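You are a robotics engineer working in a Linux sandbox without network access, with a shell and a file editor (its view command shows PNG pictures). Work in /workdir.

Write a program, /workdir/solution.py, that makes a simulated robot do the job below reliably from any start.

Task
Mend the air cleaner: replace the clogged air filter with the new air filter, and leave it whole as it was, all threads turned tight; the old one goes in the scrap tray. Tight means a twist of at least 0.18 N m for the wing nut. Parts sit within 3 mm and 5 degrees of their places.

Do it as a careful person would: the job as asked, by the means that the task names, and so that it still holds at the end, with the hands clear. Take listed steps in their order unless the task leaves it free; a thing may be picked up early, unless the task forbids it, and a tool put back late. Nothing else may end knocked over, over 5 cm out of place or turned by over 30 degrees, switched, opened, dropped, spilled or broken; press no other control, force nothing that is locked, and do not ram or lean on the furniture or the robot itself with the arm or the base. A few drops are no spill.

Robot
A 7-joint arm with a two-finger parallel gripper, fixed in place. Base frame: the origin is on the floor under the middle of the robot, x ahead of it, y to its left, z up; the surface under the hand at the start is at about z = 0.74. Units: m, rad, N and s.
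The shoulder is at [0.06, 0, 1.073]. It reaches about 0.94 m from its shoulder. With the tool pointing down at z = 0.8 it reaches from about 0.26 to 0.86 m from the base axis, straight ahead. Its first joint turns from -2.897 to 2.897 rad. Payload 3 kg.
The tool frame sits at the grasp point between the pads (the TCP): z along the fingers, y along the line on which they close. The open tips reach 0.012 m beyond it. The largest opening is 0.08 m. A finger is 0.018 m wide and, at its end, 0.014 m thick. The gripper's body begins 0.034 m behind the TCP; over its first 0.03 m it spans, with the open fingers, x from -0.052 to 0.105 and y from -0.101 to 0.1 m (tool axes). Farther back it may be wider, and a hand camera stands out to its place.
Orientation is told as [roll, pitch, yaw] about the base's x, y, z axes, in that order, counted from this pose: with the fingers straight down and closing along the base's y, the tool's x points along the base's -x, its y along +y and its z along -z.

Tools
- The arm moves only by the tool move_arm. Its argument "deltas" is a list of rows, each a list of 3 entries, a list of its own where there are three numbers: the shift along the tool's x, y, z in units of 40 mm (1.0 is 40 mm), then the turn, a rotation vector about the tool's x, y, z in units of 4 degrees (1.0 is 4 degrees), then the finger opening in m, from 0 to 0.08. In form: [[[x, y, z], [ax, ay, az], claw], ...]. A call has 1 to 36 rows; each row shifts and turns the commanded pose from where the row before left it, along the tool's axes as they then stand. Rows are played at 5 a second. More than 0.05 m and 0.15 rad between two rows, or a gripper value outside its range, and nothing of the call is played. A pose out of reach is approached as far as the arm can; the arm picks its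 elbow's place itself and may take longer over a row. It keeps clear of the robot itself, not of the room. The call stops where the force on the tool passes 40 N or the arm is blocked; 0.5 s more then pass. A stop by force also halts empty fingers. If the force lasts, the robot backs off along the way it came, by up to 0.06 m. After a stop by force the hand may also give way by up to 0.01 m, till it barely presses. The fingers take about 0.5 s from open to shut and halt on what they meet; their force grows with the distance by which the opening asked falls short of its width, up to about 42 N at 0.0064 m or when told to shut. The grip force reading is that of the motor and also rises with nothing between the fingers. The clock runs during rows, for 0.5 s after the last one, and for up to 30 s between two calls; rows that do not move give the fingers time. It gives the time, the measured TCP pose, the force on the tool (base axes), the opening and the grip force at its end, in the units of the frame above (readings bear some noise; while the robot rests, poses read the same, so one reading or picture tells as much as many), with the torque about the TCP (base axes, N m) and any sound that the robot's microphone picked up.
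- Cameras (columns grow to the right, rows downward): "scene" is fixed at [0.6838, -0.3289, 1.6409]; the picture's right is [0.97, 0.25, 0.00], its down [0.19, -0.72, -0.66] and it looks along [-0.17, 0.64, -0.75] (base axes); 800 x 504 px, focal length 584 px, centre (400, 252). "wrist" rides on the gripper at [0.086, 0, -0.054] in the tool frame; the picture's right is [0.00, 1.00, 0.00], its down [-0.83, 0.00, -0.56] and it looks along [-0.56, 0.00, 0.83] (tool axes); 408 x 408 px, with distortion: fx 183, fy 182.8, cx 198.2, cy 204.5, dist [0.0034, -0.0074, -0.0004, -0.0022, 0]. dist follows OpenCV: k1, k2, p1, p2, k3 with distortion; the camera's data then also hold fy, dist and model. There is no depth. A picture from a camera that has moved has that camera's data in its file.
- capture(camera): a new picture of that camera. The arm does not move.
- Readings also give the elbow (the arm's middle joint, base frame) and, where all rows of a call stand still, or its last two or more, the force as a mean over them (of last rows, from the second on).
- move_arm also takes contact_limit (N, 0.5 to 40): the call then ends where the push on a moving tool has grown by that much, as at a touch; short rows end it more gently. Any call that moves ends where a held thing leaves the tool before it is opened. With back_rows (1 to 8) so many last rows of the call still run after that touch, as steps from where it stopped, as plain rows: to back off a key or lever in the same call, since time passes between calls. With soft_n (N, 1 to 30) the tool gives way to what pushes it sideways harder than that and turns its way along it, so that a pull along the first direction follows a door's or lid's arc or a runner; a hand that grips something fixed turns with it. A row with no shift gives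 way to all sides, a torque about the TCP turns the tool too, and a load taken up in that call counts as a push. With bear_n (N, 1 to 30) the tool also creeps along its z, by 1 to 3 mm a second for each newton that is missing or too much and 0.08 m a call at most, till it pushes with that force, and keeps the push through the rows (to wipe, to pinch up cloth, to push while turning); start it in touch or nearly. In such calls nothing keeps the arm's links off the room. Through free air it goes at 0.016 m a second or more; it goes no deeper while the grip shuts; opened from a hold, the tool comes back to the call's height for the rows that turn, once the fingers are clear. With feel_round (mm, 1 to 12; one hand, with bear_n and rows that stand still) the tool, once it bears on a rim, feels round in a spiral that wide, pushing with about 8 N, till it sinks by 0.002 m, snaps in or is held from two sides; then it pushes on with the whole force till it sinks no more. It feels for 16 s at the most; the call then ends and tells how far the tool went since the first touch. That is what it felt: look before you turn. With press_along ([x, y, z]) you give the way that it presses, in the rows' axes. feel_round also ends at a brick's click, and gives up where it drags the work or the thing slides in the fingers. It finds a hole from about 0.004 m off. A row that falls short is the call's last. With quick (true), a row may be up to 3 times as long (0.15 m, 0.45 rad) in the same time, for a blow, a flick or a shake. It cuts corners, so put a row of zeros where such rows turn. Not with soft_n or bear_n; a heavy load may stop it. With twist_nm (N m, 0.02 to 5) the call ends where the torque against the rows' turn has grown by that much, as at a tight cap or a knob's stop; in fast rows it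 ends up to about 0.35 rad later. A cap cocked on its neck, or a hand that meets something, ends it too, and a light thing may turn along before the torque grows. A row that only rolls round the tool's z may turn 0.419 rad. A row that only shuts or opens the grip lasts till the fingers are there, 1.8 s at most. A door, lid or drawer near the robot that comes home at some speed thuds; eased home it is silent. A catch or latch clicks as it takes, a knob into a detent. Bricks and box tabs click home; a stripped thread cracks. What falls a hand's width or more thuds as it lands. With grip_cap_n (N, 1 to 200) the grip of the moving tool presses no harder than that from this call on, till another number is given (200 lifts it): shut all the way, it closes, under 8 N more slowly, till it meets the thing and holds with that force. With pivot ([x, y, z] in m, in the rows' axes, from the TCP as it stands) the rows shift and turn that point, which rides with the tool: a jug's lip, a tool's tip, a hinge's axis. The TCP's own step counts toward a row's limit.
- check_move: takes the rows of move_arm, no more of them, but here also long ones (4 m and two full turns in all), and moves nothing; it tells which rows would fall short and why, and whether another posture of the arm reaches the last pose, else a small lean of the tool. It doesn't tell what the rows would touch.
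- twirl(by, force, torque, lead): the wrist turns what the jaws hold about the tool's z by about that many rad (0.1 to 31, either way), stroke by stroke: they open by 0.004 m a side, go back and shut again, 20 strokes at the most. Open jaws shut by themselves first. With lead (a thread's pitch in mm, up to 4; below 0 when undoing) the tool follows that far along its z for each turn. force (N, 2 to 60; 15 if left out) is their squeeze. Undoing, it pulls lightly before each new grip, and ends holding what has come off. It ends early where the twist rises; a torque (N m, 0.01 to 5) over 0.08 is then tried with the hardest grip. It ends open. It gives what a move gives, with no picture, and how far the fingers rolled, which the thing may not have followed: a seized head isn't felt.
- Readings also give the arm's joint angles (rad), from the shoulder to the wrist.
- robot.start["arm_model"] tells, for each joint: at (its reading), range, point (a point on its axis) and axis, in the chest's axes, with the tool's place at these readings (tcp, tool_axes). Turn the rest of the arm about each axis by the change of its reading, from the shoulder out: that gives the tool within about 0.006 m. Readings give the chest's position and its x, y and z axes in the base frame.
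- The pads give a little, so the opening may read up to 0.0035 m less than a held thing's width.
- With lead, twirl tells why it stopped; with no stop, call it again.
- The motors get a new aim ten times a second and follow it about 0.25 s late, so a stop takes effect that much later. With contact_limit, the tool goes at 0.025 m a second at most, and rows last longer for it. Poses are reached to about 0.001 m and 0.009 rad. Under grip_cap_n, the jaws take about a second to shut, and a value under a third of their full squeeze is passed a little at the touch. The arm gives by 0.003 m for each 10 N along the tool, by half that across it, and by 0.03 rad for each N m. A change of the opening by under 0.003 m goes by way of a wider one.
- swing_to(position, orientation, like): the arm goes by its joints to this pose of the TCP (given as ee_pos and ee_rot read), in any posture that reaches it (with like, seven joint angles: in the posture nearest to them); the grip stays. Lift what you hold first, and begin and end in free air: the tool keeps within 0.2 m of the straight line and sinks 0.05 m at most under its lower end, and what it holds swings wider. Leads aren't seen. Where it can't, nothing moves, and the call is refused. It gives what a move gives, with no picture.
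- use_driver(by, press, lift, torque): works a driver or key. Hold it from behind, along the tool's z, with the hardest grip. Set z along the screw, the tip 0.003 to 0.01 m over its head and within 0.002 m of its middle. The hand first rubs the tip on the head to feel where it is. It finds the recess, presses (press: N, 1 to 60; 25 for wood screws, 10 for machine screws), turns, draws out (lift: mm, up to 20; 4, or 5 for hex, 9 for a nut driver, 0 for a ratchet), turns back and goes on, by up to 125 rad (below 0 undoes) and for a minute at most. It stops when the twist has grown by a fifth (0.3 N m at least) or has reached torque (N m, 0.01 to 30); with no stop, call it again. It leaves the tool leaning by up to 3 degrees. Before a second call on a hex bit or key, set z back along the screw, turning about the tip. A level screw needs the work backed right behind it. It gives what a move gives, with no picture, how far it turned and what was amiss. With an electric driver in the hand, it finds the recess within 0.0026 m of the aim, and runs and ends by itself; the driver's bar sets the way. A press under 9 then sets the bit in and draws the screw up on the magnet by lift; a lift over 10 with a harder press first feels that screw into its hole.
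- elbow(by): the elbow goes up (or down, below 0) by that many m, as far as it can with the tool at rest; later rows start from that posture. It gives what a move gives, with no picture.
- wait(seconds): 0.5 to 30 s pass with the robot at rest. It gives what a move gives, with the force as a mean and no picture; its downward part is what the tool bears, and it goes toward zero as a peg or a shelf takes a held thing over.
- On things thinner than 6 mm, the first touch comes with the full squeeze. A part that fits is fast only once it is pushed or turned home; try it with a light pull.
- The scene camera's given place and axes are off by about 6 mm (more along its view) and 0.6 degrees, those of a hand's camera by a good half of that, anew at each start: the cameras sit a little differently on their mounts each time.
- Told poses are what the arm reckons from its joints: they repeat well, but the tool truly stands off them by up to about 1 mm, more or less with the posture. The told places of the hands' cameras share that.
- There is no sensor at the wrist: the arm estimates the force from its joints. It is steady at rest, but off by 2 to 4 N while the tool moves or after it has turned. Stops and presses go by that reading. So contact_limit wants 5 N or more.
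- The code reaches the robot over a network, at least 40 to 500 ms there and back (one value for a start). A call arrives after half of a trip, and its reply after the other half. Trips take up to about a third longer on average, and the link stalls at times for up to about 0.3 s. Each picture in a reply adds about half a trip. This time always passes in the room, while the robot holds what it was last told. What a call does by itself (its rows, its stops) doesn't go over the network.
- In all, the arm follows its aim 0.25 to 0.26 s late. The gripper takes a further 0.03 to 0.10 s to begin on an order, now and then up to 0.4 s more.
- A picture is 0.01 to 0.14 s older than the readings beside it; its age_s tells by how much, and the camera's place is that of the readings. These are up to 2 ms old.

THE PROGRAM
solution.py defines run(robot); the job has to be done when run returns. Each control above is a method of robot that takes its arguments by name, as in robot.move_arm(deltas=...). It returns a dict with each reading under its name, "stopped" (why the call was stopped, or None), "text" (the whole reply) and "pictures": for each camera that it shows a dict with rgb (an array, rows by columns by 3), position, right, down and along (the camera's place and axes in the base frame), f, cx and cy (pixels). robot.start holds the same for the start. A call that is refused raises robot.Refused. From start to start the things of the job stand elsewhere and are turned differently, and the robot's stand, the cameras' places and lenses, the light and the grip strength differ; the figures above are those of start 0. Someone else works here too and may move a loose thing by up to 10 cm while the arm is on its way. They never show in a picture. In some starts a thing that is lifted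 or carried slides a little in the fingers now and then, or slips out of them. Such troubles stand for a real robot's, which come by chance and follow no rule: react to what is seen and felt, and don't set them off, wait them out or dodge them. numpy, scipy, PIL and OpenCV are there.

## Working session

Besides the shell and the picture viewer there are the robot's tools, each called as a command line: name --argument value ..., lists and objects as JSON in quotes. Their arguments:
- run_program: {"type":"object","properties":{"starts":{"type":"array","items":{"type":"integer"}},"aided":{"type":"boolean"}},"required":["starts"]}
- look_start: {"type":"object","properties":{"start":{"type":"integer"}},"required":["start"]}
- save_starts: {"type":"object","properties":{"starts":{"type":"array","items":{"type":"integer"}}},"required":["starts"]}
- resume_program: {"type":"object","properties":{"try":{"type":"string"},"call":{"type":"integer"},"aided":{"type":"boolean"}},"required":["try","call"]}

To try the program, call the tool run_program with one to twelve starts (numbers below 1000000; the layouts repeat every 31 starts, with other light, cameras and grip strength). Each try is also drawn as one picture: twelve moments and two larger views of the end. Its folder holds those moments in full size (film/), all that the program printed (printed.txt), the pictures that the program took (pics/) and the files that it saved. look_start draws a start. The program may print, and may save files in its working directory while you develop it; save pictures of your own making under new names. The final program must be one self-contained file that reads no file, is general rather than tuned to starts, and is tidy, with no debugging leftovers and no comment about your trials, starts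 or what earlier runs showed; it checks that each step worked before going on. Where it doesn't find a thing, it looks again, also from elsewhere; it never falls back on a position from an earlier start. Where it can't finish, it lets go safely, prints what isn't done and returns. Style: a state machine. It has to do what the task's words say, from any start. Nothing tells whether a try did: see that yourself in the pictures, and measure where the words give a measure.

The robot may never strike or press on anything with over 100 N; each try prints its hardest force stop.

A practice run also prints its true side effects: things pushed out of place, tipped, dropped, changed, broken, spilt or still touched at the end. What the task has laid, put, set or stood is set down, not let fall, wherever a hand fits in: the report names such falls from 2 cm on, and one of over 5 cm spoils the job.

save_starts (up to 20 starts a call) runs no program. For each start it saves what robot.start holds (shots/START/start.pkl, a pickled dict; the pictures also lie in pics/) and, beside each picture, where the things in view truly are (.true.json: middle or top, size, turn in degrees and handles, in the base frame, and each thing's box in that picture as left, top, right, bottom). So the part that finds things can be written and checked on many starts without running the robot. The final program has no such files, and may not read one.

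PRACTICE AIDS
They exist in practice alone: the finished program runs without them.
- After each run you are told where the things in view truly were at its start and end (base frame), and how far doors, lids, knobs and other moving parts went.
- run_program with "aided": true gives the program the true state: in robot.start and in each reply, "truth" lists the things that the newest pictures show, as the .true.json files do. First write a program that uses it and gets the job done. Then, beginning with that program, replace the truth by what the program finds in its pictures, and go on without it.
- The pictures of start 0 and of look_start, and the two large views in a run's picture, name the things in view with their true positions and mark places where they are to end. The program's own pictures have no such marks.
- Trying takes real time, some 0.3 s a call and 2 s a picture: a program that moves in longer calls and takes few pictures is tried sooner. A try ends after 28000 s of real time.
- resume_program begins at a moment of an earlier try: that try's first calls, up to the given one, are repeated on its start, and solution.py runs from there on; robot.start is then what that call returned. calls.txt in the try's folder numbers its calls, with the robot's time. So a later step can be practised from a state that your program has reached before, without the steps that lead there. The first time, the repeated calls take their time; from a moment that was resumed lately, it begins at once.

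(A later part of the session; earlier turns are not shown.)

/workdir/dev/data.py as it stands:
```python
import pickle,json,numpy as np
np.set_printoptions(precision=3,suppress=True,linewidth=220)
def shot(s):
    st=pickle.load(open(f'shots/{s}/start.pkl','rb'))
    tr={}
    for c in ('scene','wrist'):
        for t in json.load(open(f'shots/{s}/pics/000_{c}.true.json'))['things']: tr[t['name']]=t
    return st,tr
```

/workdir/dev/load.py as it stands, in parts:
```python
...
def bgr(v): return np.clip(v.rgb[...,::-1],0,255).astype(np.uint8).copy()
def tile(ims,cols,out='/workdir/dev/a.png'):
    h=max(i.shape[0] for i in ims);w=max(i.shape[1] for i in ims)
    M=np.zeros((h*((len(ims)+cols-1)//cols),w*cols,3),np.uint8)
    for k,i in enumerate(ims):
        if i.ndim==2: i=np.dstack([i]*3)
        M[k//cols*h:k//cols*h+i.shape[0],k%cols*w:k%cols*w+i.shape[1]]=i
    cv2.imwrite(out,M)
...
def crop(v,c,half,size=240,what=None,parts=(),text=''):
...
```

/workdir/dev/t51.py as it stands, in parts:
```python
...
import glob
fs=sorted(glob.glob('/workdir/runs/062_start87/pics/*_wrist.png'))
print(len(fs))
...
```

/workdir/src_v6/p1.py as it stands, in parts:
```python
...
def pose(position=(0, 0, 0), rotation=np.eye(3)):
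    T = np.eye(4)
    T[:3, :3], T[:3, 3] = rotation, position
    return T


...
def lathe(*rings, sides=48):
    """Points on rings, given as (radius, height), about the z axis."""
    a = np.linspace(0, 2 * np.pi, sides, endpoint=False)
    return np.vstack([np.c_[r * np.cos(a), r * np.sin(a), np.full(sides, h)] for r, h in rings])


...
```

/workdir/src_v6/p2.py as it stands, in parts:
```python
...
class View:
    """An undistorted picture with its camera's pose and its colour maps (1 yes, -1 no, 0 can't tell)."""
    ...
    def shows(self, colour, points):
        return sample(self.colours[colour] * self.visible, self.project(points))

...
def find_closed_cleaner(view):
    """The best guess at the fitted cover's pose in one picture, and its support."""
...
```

run_program --starts '[149,150,151,152,153,154,155,156,157,158,159,160]'

```text
start 149: the program ran to its end; ended at 581 s after 296 calls; force stops 0; side effects: none; picture: runs/070_start149/film.png
truly, at the start (base frame, m): new air filter middle [0.416, 0.493, 0.766], turned -140.0 degrees; air cleaner cover middle [0.612, 0.206, 0.853], turned -45.0 degrees; wing nut middle [0.612, 0.206, 0.902], turned -45.0 degrees; scrap top [0.813, 0.04, 0.744], turned -45.0 degrees
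truly, at the end (base frame, m): air cleaner cover middle [0.612, 0.207, 0.853], turned -45.0 degrees; wing nut middle [0.612, 0.206, 0.902], turned 72.0 degrees; clogged air filter middle [0.815, 0.041, 0.77], turned -45.0 degrees; scrap top [0.813, 0.04, 0.744], turned -45.0 degrees; scrap tray middle [0.813, 0.04, 0.756], turned -45.0 degrees
The wing nut holds a twist of 0.60 N m.
The air cleaner is mended.

start 150: the program ran to its end; ended at 450 s after 287 calls; force stops 0; side effects: none; picture: runs/070_start150/film.png
truly, at the start (base frame, m): new air filter middle [0.398, 0.442, 0.766], turned 27.0 degrees; air cleaner cover middle [0.506, 0.312, 0.853], turned -45.0 degrees; wing nut middle [0.506, 0.312, 0.902], turned -45.0 degrees; scrap top [0.707, 0.146, 0.744], turned -45.0 degrees
truly, at the end (base frame, m): air cleaner cover middle [0.507, 0.311, 0.853], turned -45.0 degrees; wing nut middle [0.506, 0.312, 0.902], turned 74.0 degrees; clogged air filter middle [0.711, 0.146, 0.77], turned -45.0 degrees; scrap top [0.707, 0.146, 0.744], turned -45.0 degrees; scrap tray middle [0.707, 0.146, 0.756], turned -45.0 degrees
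The wing nut holds a twist of 0.49 N m.
The air cleaner is mended.

start 151: the program ran to its end; ended at 557 s after 298 calls; force stops 0; side effects: none; picture: runs/070_start151/film.png
truly, at the start (base frame, m): new air filter middle [-0.011, 0.559, 0.766], turned -42.0 degrees; air cleaner cover middle [0.237, 0.578, 0.853], turned 0.0 degrees; wing nut middle [0.237, 0.578, 0.902], turned 0.0 degrees; scrap top [0.497, 0.603, 0.744], turned 0.0 degrees
truly, at the end (base frame, m): air cleaner cover middle [0.237, 0.578, 0.853], turned 0.0 degrees; wing nut middle [0.237, 0.578, 0.902], turned 105.0 degrees; clogged air filter middle [0.496, 0.606, 0.77], turned 0.0 degrees; scrap top [0.497, 0.603, 0.744], turned 0.0 degrees; scrap tray middle [0.497, 0.603, 0.756], turned 0.0 degrees
The wing nut holds a twist of 0.71 N m.
The air cleaner is mended.

start 152: the program ran to its end; ended at 604 s after 299 calls; force stops 0; side effects: none; picture: runs/070_start152/film.png
truly, at the start (base frame, m): new air filter middle [0.35, 0.47, 0.766], turned -150.0 degrees; air cleaner cover middle [0.541, 0.347, 0.853], turned -45.0 degrees; wing nut middle [0.541, 0.347, 0.902], turned -45.0 degrees; scrap top [0.742, 0.181, 0.744], turned -45.0 degrees
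truly, at the end (base frame, m): air cleaner cover middle [0.541, 0.348, 0.853], turned -44.0 degrees; wing nut middle [0.541, 0.347, 0.902], turned 75.0 degrees; clogged air filter middle [0.744, 0.182, 0.77], turned -45.0 degrees; scrap top [0.742, 0.181, 0.744], turned -45.0 degrees; scrap tray middle [0.742, 0.181, 0.756], turned -45.0 degrees
While trying to fit the new filter: the new filter is no longer where it was.
The wing nut holds a twist of 0.51 N m.
The air cleaner is mended.

start 153: the program ran to its end; ended at 505 s after 300 calls; force stops 0; side effects: none; picture: runs/070_start153/film.png
truly, at the start (base frame, m): new air filter middle [0.48, 0.531, 0.766], turned 31.0 degrees; air cleaner cover middle [0.612, 0.347, 0.853], turned -45.0 degrees; wing nut middle [0.612, 0.347, 0.902], turned -45.0 degrees; scrap top [0.813, 0.181, 0.744], turned -45.0 degrees
truly, at the end (base frame, m): air cleaner cover middle [0.612, 0.347, 0.853], turned -54.0 degrees; wing nut middle [0.612, 0.347, 0.902], turned 76.0 degrees; clogged air filter middle [0.813, 0.183, 0.77], turned -65.0 degrees; scrap top [0.813, 0.181, 0.744], turned -45.0 degrees; scrap tray middle [0.813, 0.181, 0.756], turned -45.0 degrees
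While trying to put the clogged filter in the scrap tray: the arm stopped: stopped in row 17: the held thing left the tool; the commanded pose is now the measured one.
The wing nut holds a twist of 0.55 N m.
The air cleaner is mended.

start 154: the program ran to its end; ended at 511 s after 277 calls; force stops 0; side effects: none; picture: runs/070_start154/film.png
truly, at the start (base frame, m): new air filter middle [0.183, 0.497, 0.766], turned 115.0 degrees; air cleaner cover middle [0.187, 0.628, 0.853], turned 0.0 degrees; wing nut middle [0.187, 0.628, 0.902], turned 0.0 degrees; scrap top [0.447, 0.653, 0.744], turned 0.0 degrees
truly, at the end (base frame, m): air cleaner cover middle [0.187, 0.629, 0.853], turned -1.0 degrees; wing nut middle [0.187, 0.628, 0.902], turned 122.0 degrees; clogged air filter middle [0.45, 0.655, 0.77], turned 0.0 degrees; scrap top [0.447, 0.653, 0.744], turned 0.0 degrees; scrap tray middle [0.447, 0.653, 0.756], turned 0.0 degrees
The wing nut holds a twist of 0.51 N m.
The air cleaner is mended.

start 155: the program ran to its end; ended at 514 s after 286 calls; force stops 0; side effects: none; picture: runs/070_start155/film.png
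truly, at the start (base frame, m): new air filter middle [0.418, 0.479, 0.766], turned -134.0 degrees; air cleaner cover middle [0.541, 0.276, 0.853], turned -45.0 degrees; wing nut middle [0.541, 0.276, 0.902], turned -45.0 degrees; scrap top [0.742, 0.11, 0.744], turned -45.0 degrees
truly, at the end (base frame, m): air cleaner cover middle [0.541, 0.277, 0.853], turned -45.0 degrees; wing nut middle [0.541, 0.276, 0.902], turned 79.0 degrees; clogged air filter middle [0.744, 0.113, 0.77], turned -45.0 degrees; scrap top [0.742, 0.11, 0.744], turned -45.0 degrees; scrap tray middle [0.742, 0.11, 0.756], turned -45.0 degrees
The wing nut holds a twist of 0.47 N m.
The air cleaner is mended.

start 156: the program ran to its end; ended at 923 s after 441 calls; force stops 0; side effects: none; picture: runs/070_start156/film.png
truly, at the start (base frame, m): new air filter middle [0.077, 0.49, 0.766], turned 172.0 degrees; air cleaner cover middle [0.237, 0.578, 0.853], turned 0.0 degrees; wing nut middle [0.237, 0.578, 0.902], turned 0.0 degrees; scrap top [0.497, 0.603, 0.744], turned 0.0 degrees
truly, at the end (base frame, m): air cleaner cover middle [0.238, 0.578, 0.853], turned 0.0 degrees; wing nut middle [0.237, 0.578, 0.902], turned 111.0 degrees; clogged air filter middle [0.497, 0.605, 0.77], turned 6.0 degrees; scrap top [0.497, 0.603, 0.744], turned 0.0 degrees; scrap tray middle [0.497, 0.603, 0.756], turned 0.0 degrees
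While trying to take off the wing nut: the arm stopped: stopped in row 17: the held thing left the tool; the commanded pose is now the measured one.
While trying to start the wing nut on its thread: the arm stopped: stopped in row 8: the held thing left the tool; the commanded pose is now the measured one.
While trying to start the wing nut on its thread: the arm stopped: stopped in row 26: the held thing left the tool; the commanded pose is now the measured one.
While trying to start the wing nut on its thread: the arm stopped: stopped in row 14: the held thing left the tool; the commanded pose is now the measured one.
While trying to start the wing nut on its thread: the arm stopped: stopped in row 21: the held thing left the tool; the commanded pose is now the measured one.
The wing nut holds a twist of 0.58 N m.
The air cleaner is mended.

start 157: the program ran to its end; ended at 538 s after 332 calls; force stops 0; side effects: none; picture: runs/070_start157/film.png
truly, at the start (base frame, m): new air filter middle [0.474, 0.477, 0.766], turned 9.0 degrees; air cleaner cover middle [0.541, 0.277, 0.853], turned -45.0 degrees; wing nut middle [0.541, 0.277, 0.902], turned -45.0 degrees; scrap top [0.584, 0.198, 0.744], turned -144.0 degrees
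truly, at the end (base frame, m): air cleaner cover middle [0.54, 0.278, 0.853], turned -45.0 degrees; wing nut middle [0.541, 0.277, 0.902], turned 73.0 degrees; clogged air filter middle [0.593, 0.19, 0.77], turned -24.0 degrees; scrap top [0.584, 0.198, 0.744], turned -144.0 degrees; scrap tray middle [0.584, 0.198, 0.756], turned -144.0 degrees
While trying to put the clogged filter in the scrap tray: the arm stopped: stopped in row 7: the held thing left the tool; the commanded pose is now the measured one.
While trying to put the clogged filter in the scrap tray: the arm stopped: stopped in row 7: the held thing left the tool; the commanded pose is now the measured one.
While trying to put the clogged filter in the scrap tray: the arm stopped: stopped in row 7: the held thing left the tool; the commanded pose is now the measured one.
The wing nut holds a twist of 0.49 N m.
The air cleaner is mended.

start 158: the program ran to its end; ended at 548 s after 294 calls; force stops 0; side effects: none; picture: runs/070_start158/film.png
truly, at the start (base frame, m): new air filter middle [0.249, 0.578, 0.766], turned -164.0 degrees; air cleaner cover middle [0.137, 0.578, 0.853], turned 0.0 degrees; wing nut middle [0.137, 0.578, 0.902], turned 0.0 degrees; scrap top [0.397, 0.603, 0.744], turned 0.0 degrees
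truly, at the end (base frame, m): air cleaner cover middle [0.136, 0.579, 0.853], turned 1.0 degrees; wing nut middle [0.137, 0.578, 0.902], turned 115.0 degrees; clogged air filter middle [0.397, 0.606, 0.77], turned 0.0 degrees; scrap top [0.397, 0.603, 0.744], turned 0.0 degrees; scrap tray middle [0.397, 0.603, 0.756], turned 0.0 degrees
The wing nut holds a twist of 0.57 N m.
The air cleaner is mended.

start 159: the program ran to its end; ended at 582 s after 325 calls; force stops 0; side effects: none; picture: runs/070_start159/film.png
truly, at the start (base frame, m): new air filter middle [0.431, 0.242, 0.766], turned -98.0 degrees; air cleaner cover middle [0.612, 0.206, 0.853], turned -45.0 degrees; wing nut middle [0.612, 0.206, 0.902], turned -45.0 degrees; scrap top [0.585, 0.146, 0.744], turned 138.0 degrees; scrap tray middle [0.585, 0.146, 0.756], turned 138.0 degrees
truly, at the end (base frame, m): air cleaner cover middle [0.612, 0.206, 0.853], turned -47.0 degrees; wing nut middle [0.612, 0.206, 0.902], turned 66.0 degrees; clogged air filter middle [0.596, 0.122, 0.77], turned -45.0 degrees; scrap top [0.585, 0.146, 0.744], turned 138.0 degrees; scrap tray middle [0.585, 0.146, 0.756], turned 138.0 degrees
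The wing nut holds a twist of 0.66 N m.
The air cleaner is mended.

start 160: the program ran to its end; ended at 487 s after 293 calls; force stops 0; side effects: none; picture: runs/070_start160/film.png
truly, at the start (base frame, m): new air filter middle [0.07, 0.77, 0.766], turned -99.0 degrees; air cleaner cover middle [0.287, 0.678, 0.853], turned 0.0 degrees; wing nut middle [0.287, 0.678, 0.902], turned 0.0 degrees; scrap top [0.261, 0.59, 0.744], turned -130.0 degrees
truly, at the end (base frame, m): air cleaner cover middle [0.287, 0.678, 0.853], turned 1.0 degrees; wing nut middle [0.287, 0.678, 0.902], turned 110.0 degrees; clogged air filter middle [0.268, 0.592, 0.77], turned 0.0 degrees; scrap top [0.261, 0.59, 0.744], turned -130.0 degrees; scrap tray middle [0.261, 0.59, 0.756], turned -130.0 degrees
The wing nut holds a twist of 0.60 N m.
The air cleaner is mended.
```

```bash
cd /workdir/dev && cat > t55.py <<'E'
from load import *
import json,re
def pic(f):
    p=json.load(open(f.replace('.png','.json'))); p['rgb']=cv2.imread(f)[...,::-1].copy(); return p
ims=[]
for d in sorted(glob.glob(f'/workdir/runs/{sys.argv[1]}_start*')):
    fs=sorted(glob.glob(d+'/pics/*_wrist.png'),key=lambda f:int(f.split('/')[-1].split('_')[0]))
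    V=[]
    for f in fs:
        p=pic(f); v=View(p); v.raw=p['rgb']; v2=View(p,tool=pose((9,9,9))); V.append(v2)
    stud=find_closed_cleaner(V[2])[0][:3,3]
    near=[v for v in V if norm(v.pose[:2,3]-stud[:2])<.05 and v.pose[2,3]<1.06]
    ring=stud+lathe((.018,.052))
    new=[v for v in near if v.shows('orange',ring).mean()>.5 and v.pose[2,3]>1.028][-1]
    n=d.split('start')[-1]
    ims+=[crop(new,stud+(0,0,.04),.07,200,text=n+' filter'),crop(near[-1],stud+(0,0,.07),.06,200,text='end'),cv2.resize(bgr(V[-2])[20:260,80:320],(200,200))]
tile(ims,9)
E
OMP_NUM_THREADS=1 python t55.py 070
```

```text
Traceback (most recent call last):
  File "/workdir/dev/t55.py", line 14, in <module>
    new=[v for v in near if v.shows('orange',ring).mean()>.5 and v.pose[2,3]>1.028][-1]
        ~~~~~~~~~~~~~~~~~~~~~~~~~~~~~~~~~~~~~~~~~~~~~~~~~~~~~~~~~~~~~~~~~~~~~~~~~~~^^^^
IndexError: list index out of range
```

View /workdir/dev/a.png

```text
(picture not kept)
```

View /workdir/runs/070_start156/film.png

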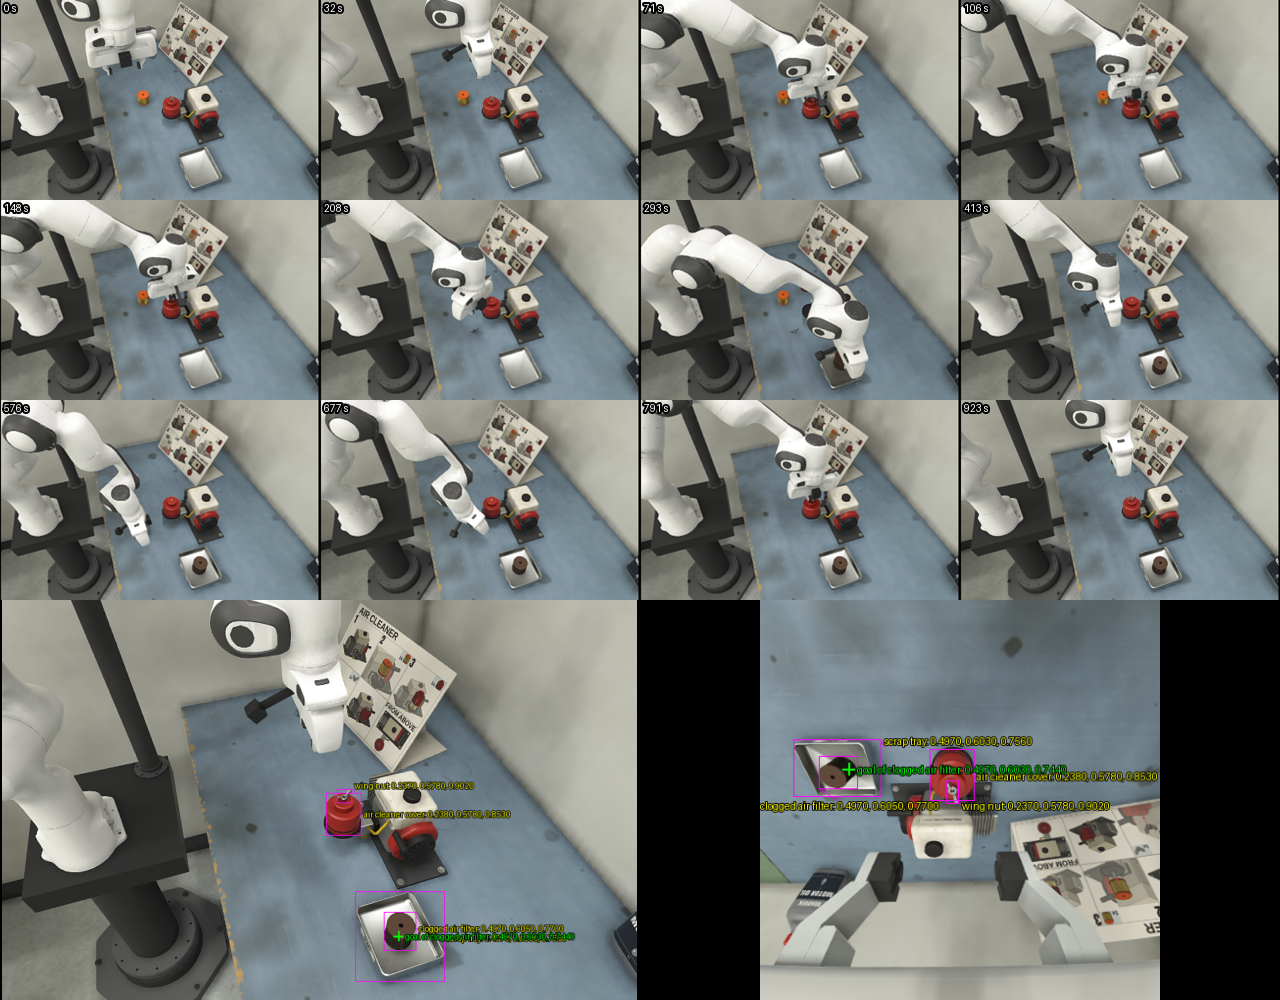

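```bash
cd /workdir/dev && sed -i 's/ and v.pose\[2,3\]>1.028//; s/\.mean()>.5\]\[-1\]/.mean()>0][-1]/' t55.py && OMP_NUM_THREADS=1 python t55.py 070
```

```text
(no output)
```

View /workdir/dev/a.png

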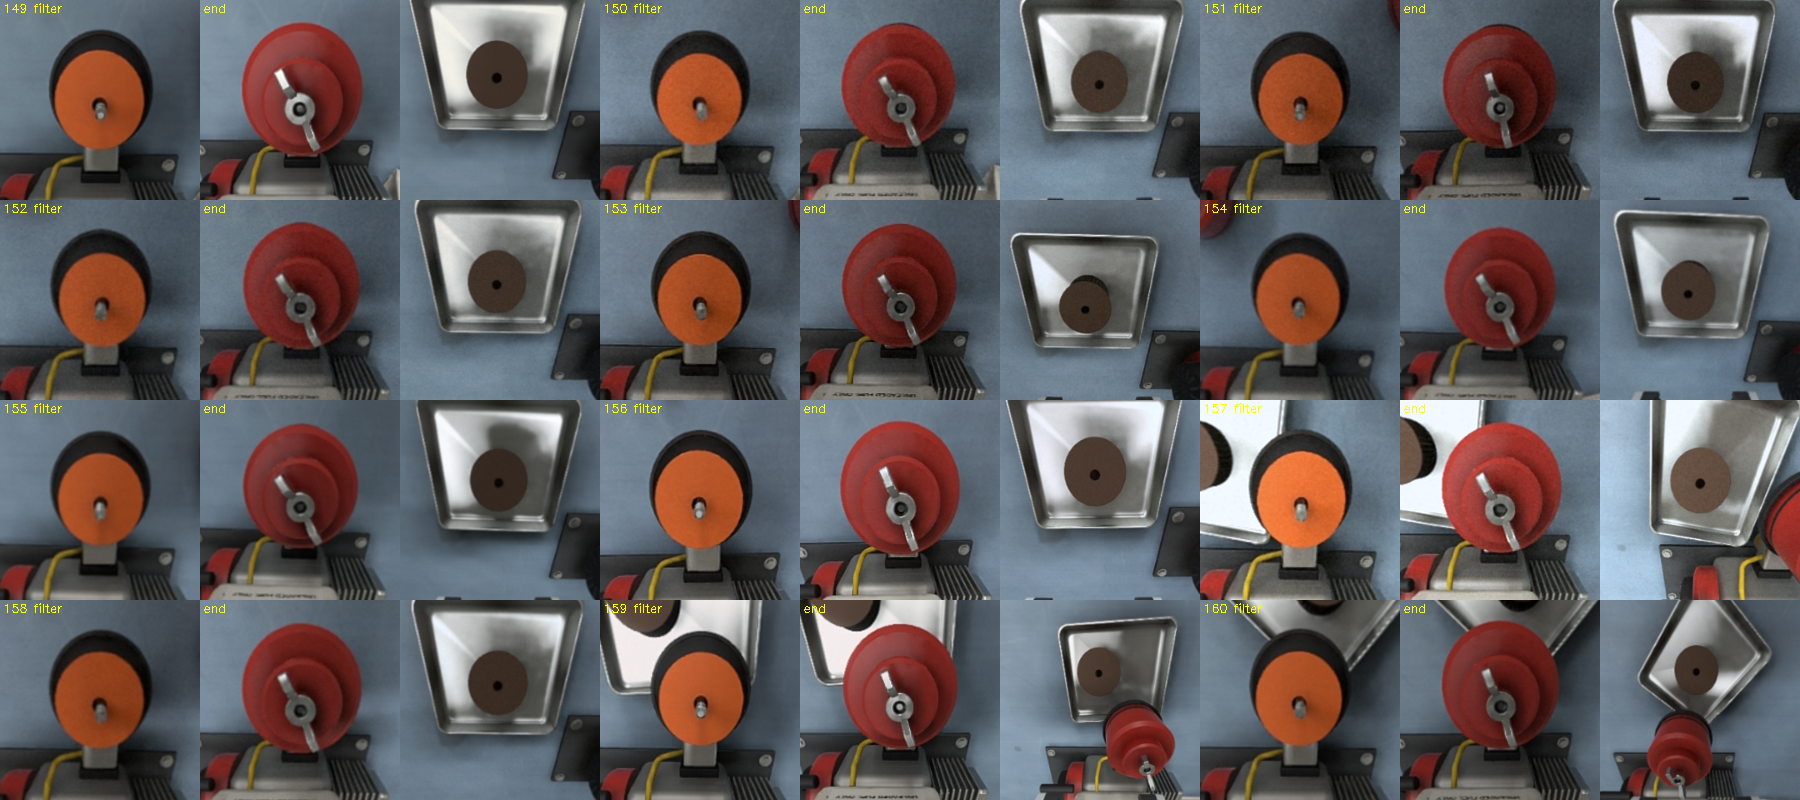

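run_program --starts '[161,162,163,164,165,166,167,168,169,170,171,172]'

```text
start 161: the program ran to its end; ended at 523 s after 303 calls; force stops 0; side effects: none; picture: runs/071_start161/film.png
truly, at the start (base frame, m): new air filter middle [0.404, 0.499, 0.766], turned -166.0 degrees; air cleaner cover middle [0.541, 0.347, 0.853], turned -45.0 degrees; wing nut middle [0.541, 0.347, 0.902], turned -45.0 degrees; scrap top [0.742, 0.181, 0.744], turned -45.0 degrees
truly, at the end (base frame, m): air cleaner cover middle [0.541, 0.348, 0.853], turned -42.0 degrees; wing nut middle [0.541, 0.347, 0.902], turned 80.0 degrees; clogged air filter middle [0.745, 0.183, 0.77], turned -50.0 degrees; scrap top [0.742, 0.181, 0.744], turned -45.0 degrees; scrap tray middle [0.742, 0.181, 0.756], turned -45.0 degrees
While trying to put the clogged filter in the scrap tray: the arm stopped: stopped in row 7: the held thing left the tool; the commanded pose is now the measured one.
While trying to fit the cover: the cover is no longer where it was.
The wing nut holds a twist of 0.56 N m.
The air cleaner is mended.

start 162: the program ran to its end; ended at 462 s after 292 calls; force stops 0; side effects: none; picture: runs/071_start162/film.png
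truly, at the start (base frame, m): new air filter middle [0.289, 0.531, 0.766], turned 15.0 degrees; air cleaner cover middle [0.506, 0.312, 0.853], turned -45.0 degrees; wing nut middle [0.506, 0.312, 0.902], turned -45.0 degrees; scrap top [0.707, 0.146, 0.744], turned -45.0 degrees
truly, at the end (base frame, m): air cleaner cover middle [0.506, 0.311, 0.853], turned -45.0 degrees; wing nut middle [0.506, 0.312, 0.902], turned 83.0 degrees; clogged air filter middle [0.709, 0.148, 0.77], turned -45.0 degrees; scrap top [0.707, 0.146, 0.744], turned -45.0 degrees; scrap tray middle [0.707, 0.146, 0.756], turned -45.0 degrees
The wing nut holds a twist of 0.47 N m.
The air cleaner is mended.

start 163: the program ran to its end; ended at 545 s after 348 calls; force stops 0; side effects: none; picture: runs/071_start163/film.png
truly, at the start (base frame, m): new air filter middle [0.064, 0.589, 0.766], turned -87.0 degrees; air cleaner cover middle [0.187, 0.578, 0.853], turned 0.0 degrees; wing nut middle [0.187, 0.578, 0.902], turned 0.0 degrees; scrap top [0.447, 0.603, 0.744], turned 0.0 degrees
truly, at the end (base frame, m): air cleaner cover middle [0.188, 0.578, 0.853], turned -4.0 degrees; wing nut middle [0.187, 0.578, 0.902], turned 120.0 degrees; clogged air filter middle [0.448, 0.607, 0.77], turned -3.0 degrees; scrap top [0.447, 0.603, 0.744], turned 0.0 degrees; scrap tray middle [0.447, 0.603, 0.756], turned 0.0 degrees
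While trying to take off the wing nut: the arm stopped: stopped in row 9: the held thing left the tool; the commanded pose is now the measured one.
While trying to fit the new filter: the arm stopped: stopped in row 2: the held thing left the tool; the commanded pose is now the measured one.
The wing nut holds a twist of 0.48 N m.
The air cleaner is mended.

start 164: the program ran to its end; ended at 542 s after 308 calls; force stops 0; side effects: none; picture: runs/071_start164/film.png
truly, at the start (base frame, m): new air filter middle [0.07, 0.519, 0.766], turned 88.0 degrees; air cleaner cover middle [0.187, 0.528, 0.853], turned 0.0 degrees; wing nut middle [0.187, 0.528, 0.902], turned 0.0 degrees; scrap top [0.447, 0.553, 0.744], turned 0.0 degrees
truly, at the end (base frame, m): air cleaner cover middle [0.188, 0.527, 0.853], turned -1.0 degrees; wing nut middle [0.187, 0.528, 0.902], turned 115.0 degrees; clogged air filter middle [0.45, 0.556, 0.77], turned 0.0 degrees; scrap top [0.447, 0.553, 0.744], turned 0.0 degrees; scrap tray middle [0.447, 0.553, 0.756], turned 0.0 degrees
The wing nut holds a twist of 0.56 N m.
The air cleaner is mended.

start 165: the program ran to its end; ended at 555 s after 319 calls; force stops 0; side effects: none; picture: runs/071_start165/film.png
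truly, at the start (base frame, m): new air filter middle [0.581, -0.171, 0.766], turned 140.0 degrees; air cleaner cover middle [0.578, -0.237, 0.853], turned -90.0 degrees; wing nut middle [0.578, -0.237, 0.902], turned -90.0 degrees; scrap top [0.603, -0.497, 0.744], turned -90.0 degrees
truly, at the end (base frame, m): air cleaner cover middle [0.578, -0.237, 0.853], turned -89.0 degrees; wing nut middle [0.578, -0.237, 0.902], turned 33.0 degrees; clogged air filter middle [0.604, -0.497, 0.77], turned -90.0 degrees; scrap top [0.603, -0.497, 0.744], turned -90.0 degrees; scrap tray middle [0.603, -0.497, 0.756], turned -90.0 degrees
While trying to fit the cover: the arm stopped: stopped in row 7: the held thing left the tool; the commanded pose is now the measured one.
While trying to fit the cover: the arm stopped: stopped in row 8: the held thing left the tool; the commanded pose is now the measured one.
The wing nut holds a twist of 0.51 N m.
The air cleaner is mended.

start 166: the program ran to its end; ended at 511 s after 305 calls; force stops 0; side effects: none; picture: runs/071_start166/film.png
truly, at the start (base frame, m): new air filter middle [0.449, 0.514, 0.766], turned 38.0 degrees; air cleaner cover middle [0.612, 0.277, 0.853], turned -45.0 degrees; wing nut middle [0.612, 0.277, 0.902], turned -45.0 degrees; scrap top [0.813, 0.111, 0.744], turned -45.0 degrees
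truly, at the end (base frame, m): air cleaner cover middle [0.612, 0.276, 0.853], turned -45.0 degrees; wing nut middle [0.612, 0.277, 0.902], turned 75.0 degrees; clogged air filter middle [0.812, 0.113, 0.77], turned -45.0 degrees; scrap top [0.813, 0.111, 0.744], turned -45.0 degrees; scrap tray middle [0.813, 0.111, 0.756], turned -45.0 degrees
While trying to fit the new filter: the arm stopped: stopped in row 8: the held thing left the tool; the commanded pose is now the measured one.
The wing nut holds a twist of 0.60 N m.
The air cleaner is mended.

start 167: the program ran to its end; ended at 520 s after 282 calls; force stops 0; side effects: none; picture: runs/071_start167/film.png
truly, at the start (base frame, m): new air filter middle [0.123, 0.507, 0.766], turned 41.0 degrees; air cleaner cover middle [0.137, 0.628, 0.853], turned 0.0 degrees; wing nut middle [0.137, 0.628, 0.902], turned 0.0 degrees; scrap top [0.397, 0.653, 0.744], turned 0.0 degrees
truly, at the end (base frame, m): air cleaner cover middle [0.137, 0.628, 0.853], turned 0.0 degrees; wing nut middle [0.137, 0.628, 0.902], turned 111.0 degrees; clogged air filter middle [0.398, 0.654, 0.77], turned 0.0 degrees; scrap top [0.397, 0.653, 0.744], turned 0.0 degrees; scrap tray middle [0.397, 0.653, 0.756], turned 0.0 degrees
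The wing nut holds a twist of 0.56 N m.
The air cleaner is mended.

start 168: the program ran to its end; ended at 526 s after 330 calls; force stops 0; side effects: none; picture: runs/071_start168/film.png
truly, at the start (base frame, m): new air filter middle [0.149, 0.533, 0.766], turned -33.0 degrees; air cleaner cover middle [0.287, 0.528, 0.853], turned 0.0 degrees; wing nut middle [0.287, 0.528, 0.902], turned 0.0 degrees; scrap top [0.547, 0.553, 0.744], turned 0.0 degrees; air cleaner leaflet middle [0.058, 0.813, 0.873], turned 11.0 degrees
truly, at the end (base frame, m): air cleaner cover middle [0.288, 0.528, 0.853], turned -1.0 degrees; wing nut middle [0.287, 0.528, 0.902], turned 125.0 degrees; clogged air filter middle [0.548, 0.555, 0.77], turned 6.0 degrees; scrap top [0.547, 0.553, 0.744], turned 0.0 degrees; scrap tray middle [0.547, 0.553, 0.756], turned 0.0 degrees
While trying to put the clogged filter in the scrap tray: the arm stopped: stopped in row 7: the held thing left the tool; the commanded pose is now the measured one.
While trying to fit the cover: the arm stopped: stopped in row 2: the held thing left the tool; the commanded pose is now the measured one.
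While trying to start the wing nut on its thread: the arm stopped: stopped in row 3: the held thing left the tool; the commanded pose is now the measured one.
The wing nut holds a twist of 0.50 N m.
The air cleaner is mended.

start 169: the program ran to its end; ended at 530 s after 305 calls; force stops 0; side effects: none; picture: runs/071_start169/film.png
truly, at the start (base frame, m): new air filter middle [0.046, 0.572, 0.766], turned -39.0 degrees; air cleaner cover middle [0.187, 0.578, 0.853], turned 0.0 degrees; wing nut middle [0.187, 0.578, 0.902], turned 0.0 degrees; scrap top [0.447, 0.603, 0.744], turned 0.0 degrees; scrap tray middle [0.447, 0.603, 0.756], turned 0.0 degrees
truly, at the end (base frame, m): air cleaner cover middle [0.188, 0.578, 0.853], turned 0.0 degrees; wing nut middle [0.187, 0.578, 0.902], turned 118.0 degrees; clogged air filter middle [0.448, 0.605, 0.77], turned 0.0 degrees; scrap top [0.447, 0.603, 0.744], turned 0.0 degrees; scrap tray middle [0.447, 0.603, 0.756], turned 0.0 degrees
While trying to fit the new filter: the new filter is no longer where it was.
The wing nut holds a twist of 0.58 N m.
The air cleaner is mended.

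start 170: the program ran to its end; ended at 494 s after 276 calls; force stops 0; side effects: none; picture: runs/071_start170/film.png
truly, at the start (base frame, m): new air filter middle [0.421, 0.471, 0.766], turned 168.0 degrees; air cleaner cover middle [0.541, 0.347, 0.853], turned -45.0 degrees; wing nut middle [0.541, 0.347, 0.902], turned -45.0 degrees; scrap top [0.742, 0.181, 0.744], turned -45.0 degrees
truly, at the end (base frame, m): air cleaner cover middle [0.541, 0.347, 0.853], turned -45.0 degrees; wing nut middle [0.541, 0.347, 0.902], turned 78.0 degrees; clogged air filter middle [0.745, 0.184, 0.77], turned -45.0 degrees; scrap top [0.742, 0.181, 0.744], turned -45.0 degrees; scrap tray middle [0.742, 0.181, 0.756], turned -45.0 degrees
The wing nut holds a twist of 0.50 N m.
The air cleaner is mended.

start 171: the program ran to its end; ended at 465 s after 286 calls; force stops 0; side effects: none; picture: runs/071_start171/film.png
truly, at the start (base frame, m): new air filter middle [0.154, 0.348, 0.766], turned 90.0 degrees; air cleaner cover middle [0.187, 0.528, 0.853], turned 0.0 degrees; wing nut middle [0.187, 0.528, 0.902], turned 0.0 degrees; scrap top [0.447, 0.553, 0.744], turned 0.0 degrees
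truly, at the end (base frame, m): air cleaner cover middle [0.188, 0.527, 0.853], turned 0.0 degrees; wing nut middle [0.187, 0.528, 0.902], turned 127.0 degrees; clogged air filter middle [0.447, 0.556, 0.77], turned 0.0 degrees; scrap top [0.447, 0.553, 0.744], turned 0.0 degrees; scrap tray middle [0.447, 0.553, 0.756], turned 0.0 degrees
The wing nut holds a twist of 0.47 N m.
The air cleaner is mended.

start 172: the program ran to its end; ended at 552 s after 282 calls; force stops 0; side effects: none; picture: runs/071_start172/film.png
truly, at the start (base frame, m): new air filter middle [0.494, 0.596, 0.766], turned -63.0 degrees; air cleaner cover middle [0.612, 0.347, 0.853], turned -45.0 degrees; wing nut middle [0.612, 0.347, 0.902], turned -45.0 degrees; scrap top [0.813, 0.181, 0.744], turned -45.0 degrees
truly, at the end (base frame, m): air cleaner cover middle [0.612, 0.347, 0.853], turned -45.0 degrees; wing nut middle [0.612, 0.347, 0.902], turned 65.0 degrees; clogged air filter middle [0.814, 0.182, 0.77], turned -45.0 degrees; scrap top [0.813, 0.181, 0.744], turned -45.0 degrees; scrap tray middle [0.813, 0.181, 0.756], turned -45.0 degrees
The wing nut holds a twist of 0.49 N m.
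The air cleaner is mended.
```

```bash
cd /workdir/dev && OMP_NUM_THREADS=1 python t55.py 071; cd ..; cmp solution.py runs/071_start172/solution.py && cmp solution.py runs/070_start149/solution.py && echo same; echo slips $(cat runs/07[01]_*/printed.txt | grep -c "left the tool\|slipped") in $(grep -l "left the tool\|slipped" runs/07[01]_*/printed.txt | wc -l); echo moved $(grep -l "no longer" runs/07[01]_*/printed.txt | wc -l); grep -ho "twist of [0-9.]*" runs/07[01]_*/printed.txt | sort | sed -n '1p;$p'; grep -h "While" runs/07[01]_*/printed.txt | grep -vc "left the tool\|no longer"
```

```text
same
slips 18 in 8
moved 3
twist of 0.47
twist of 0.71
0
```

View /workdir/dev/a.png

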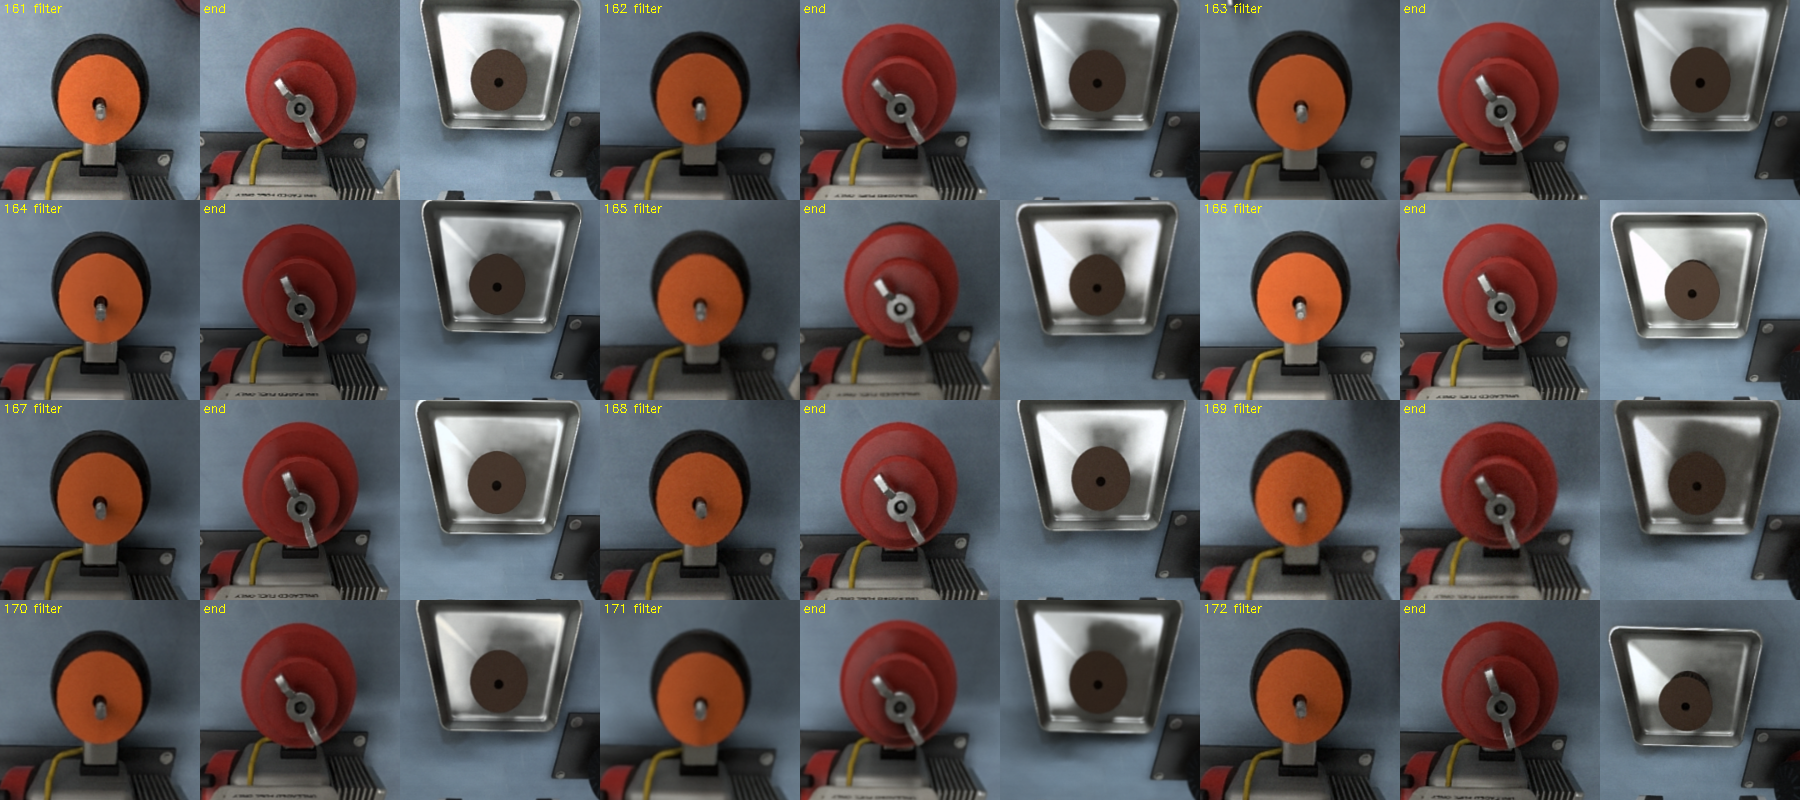

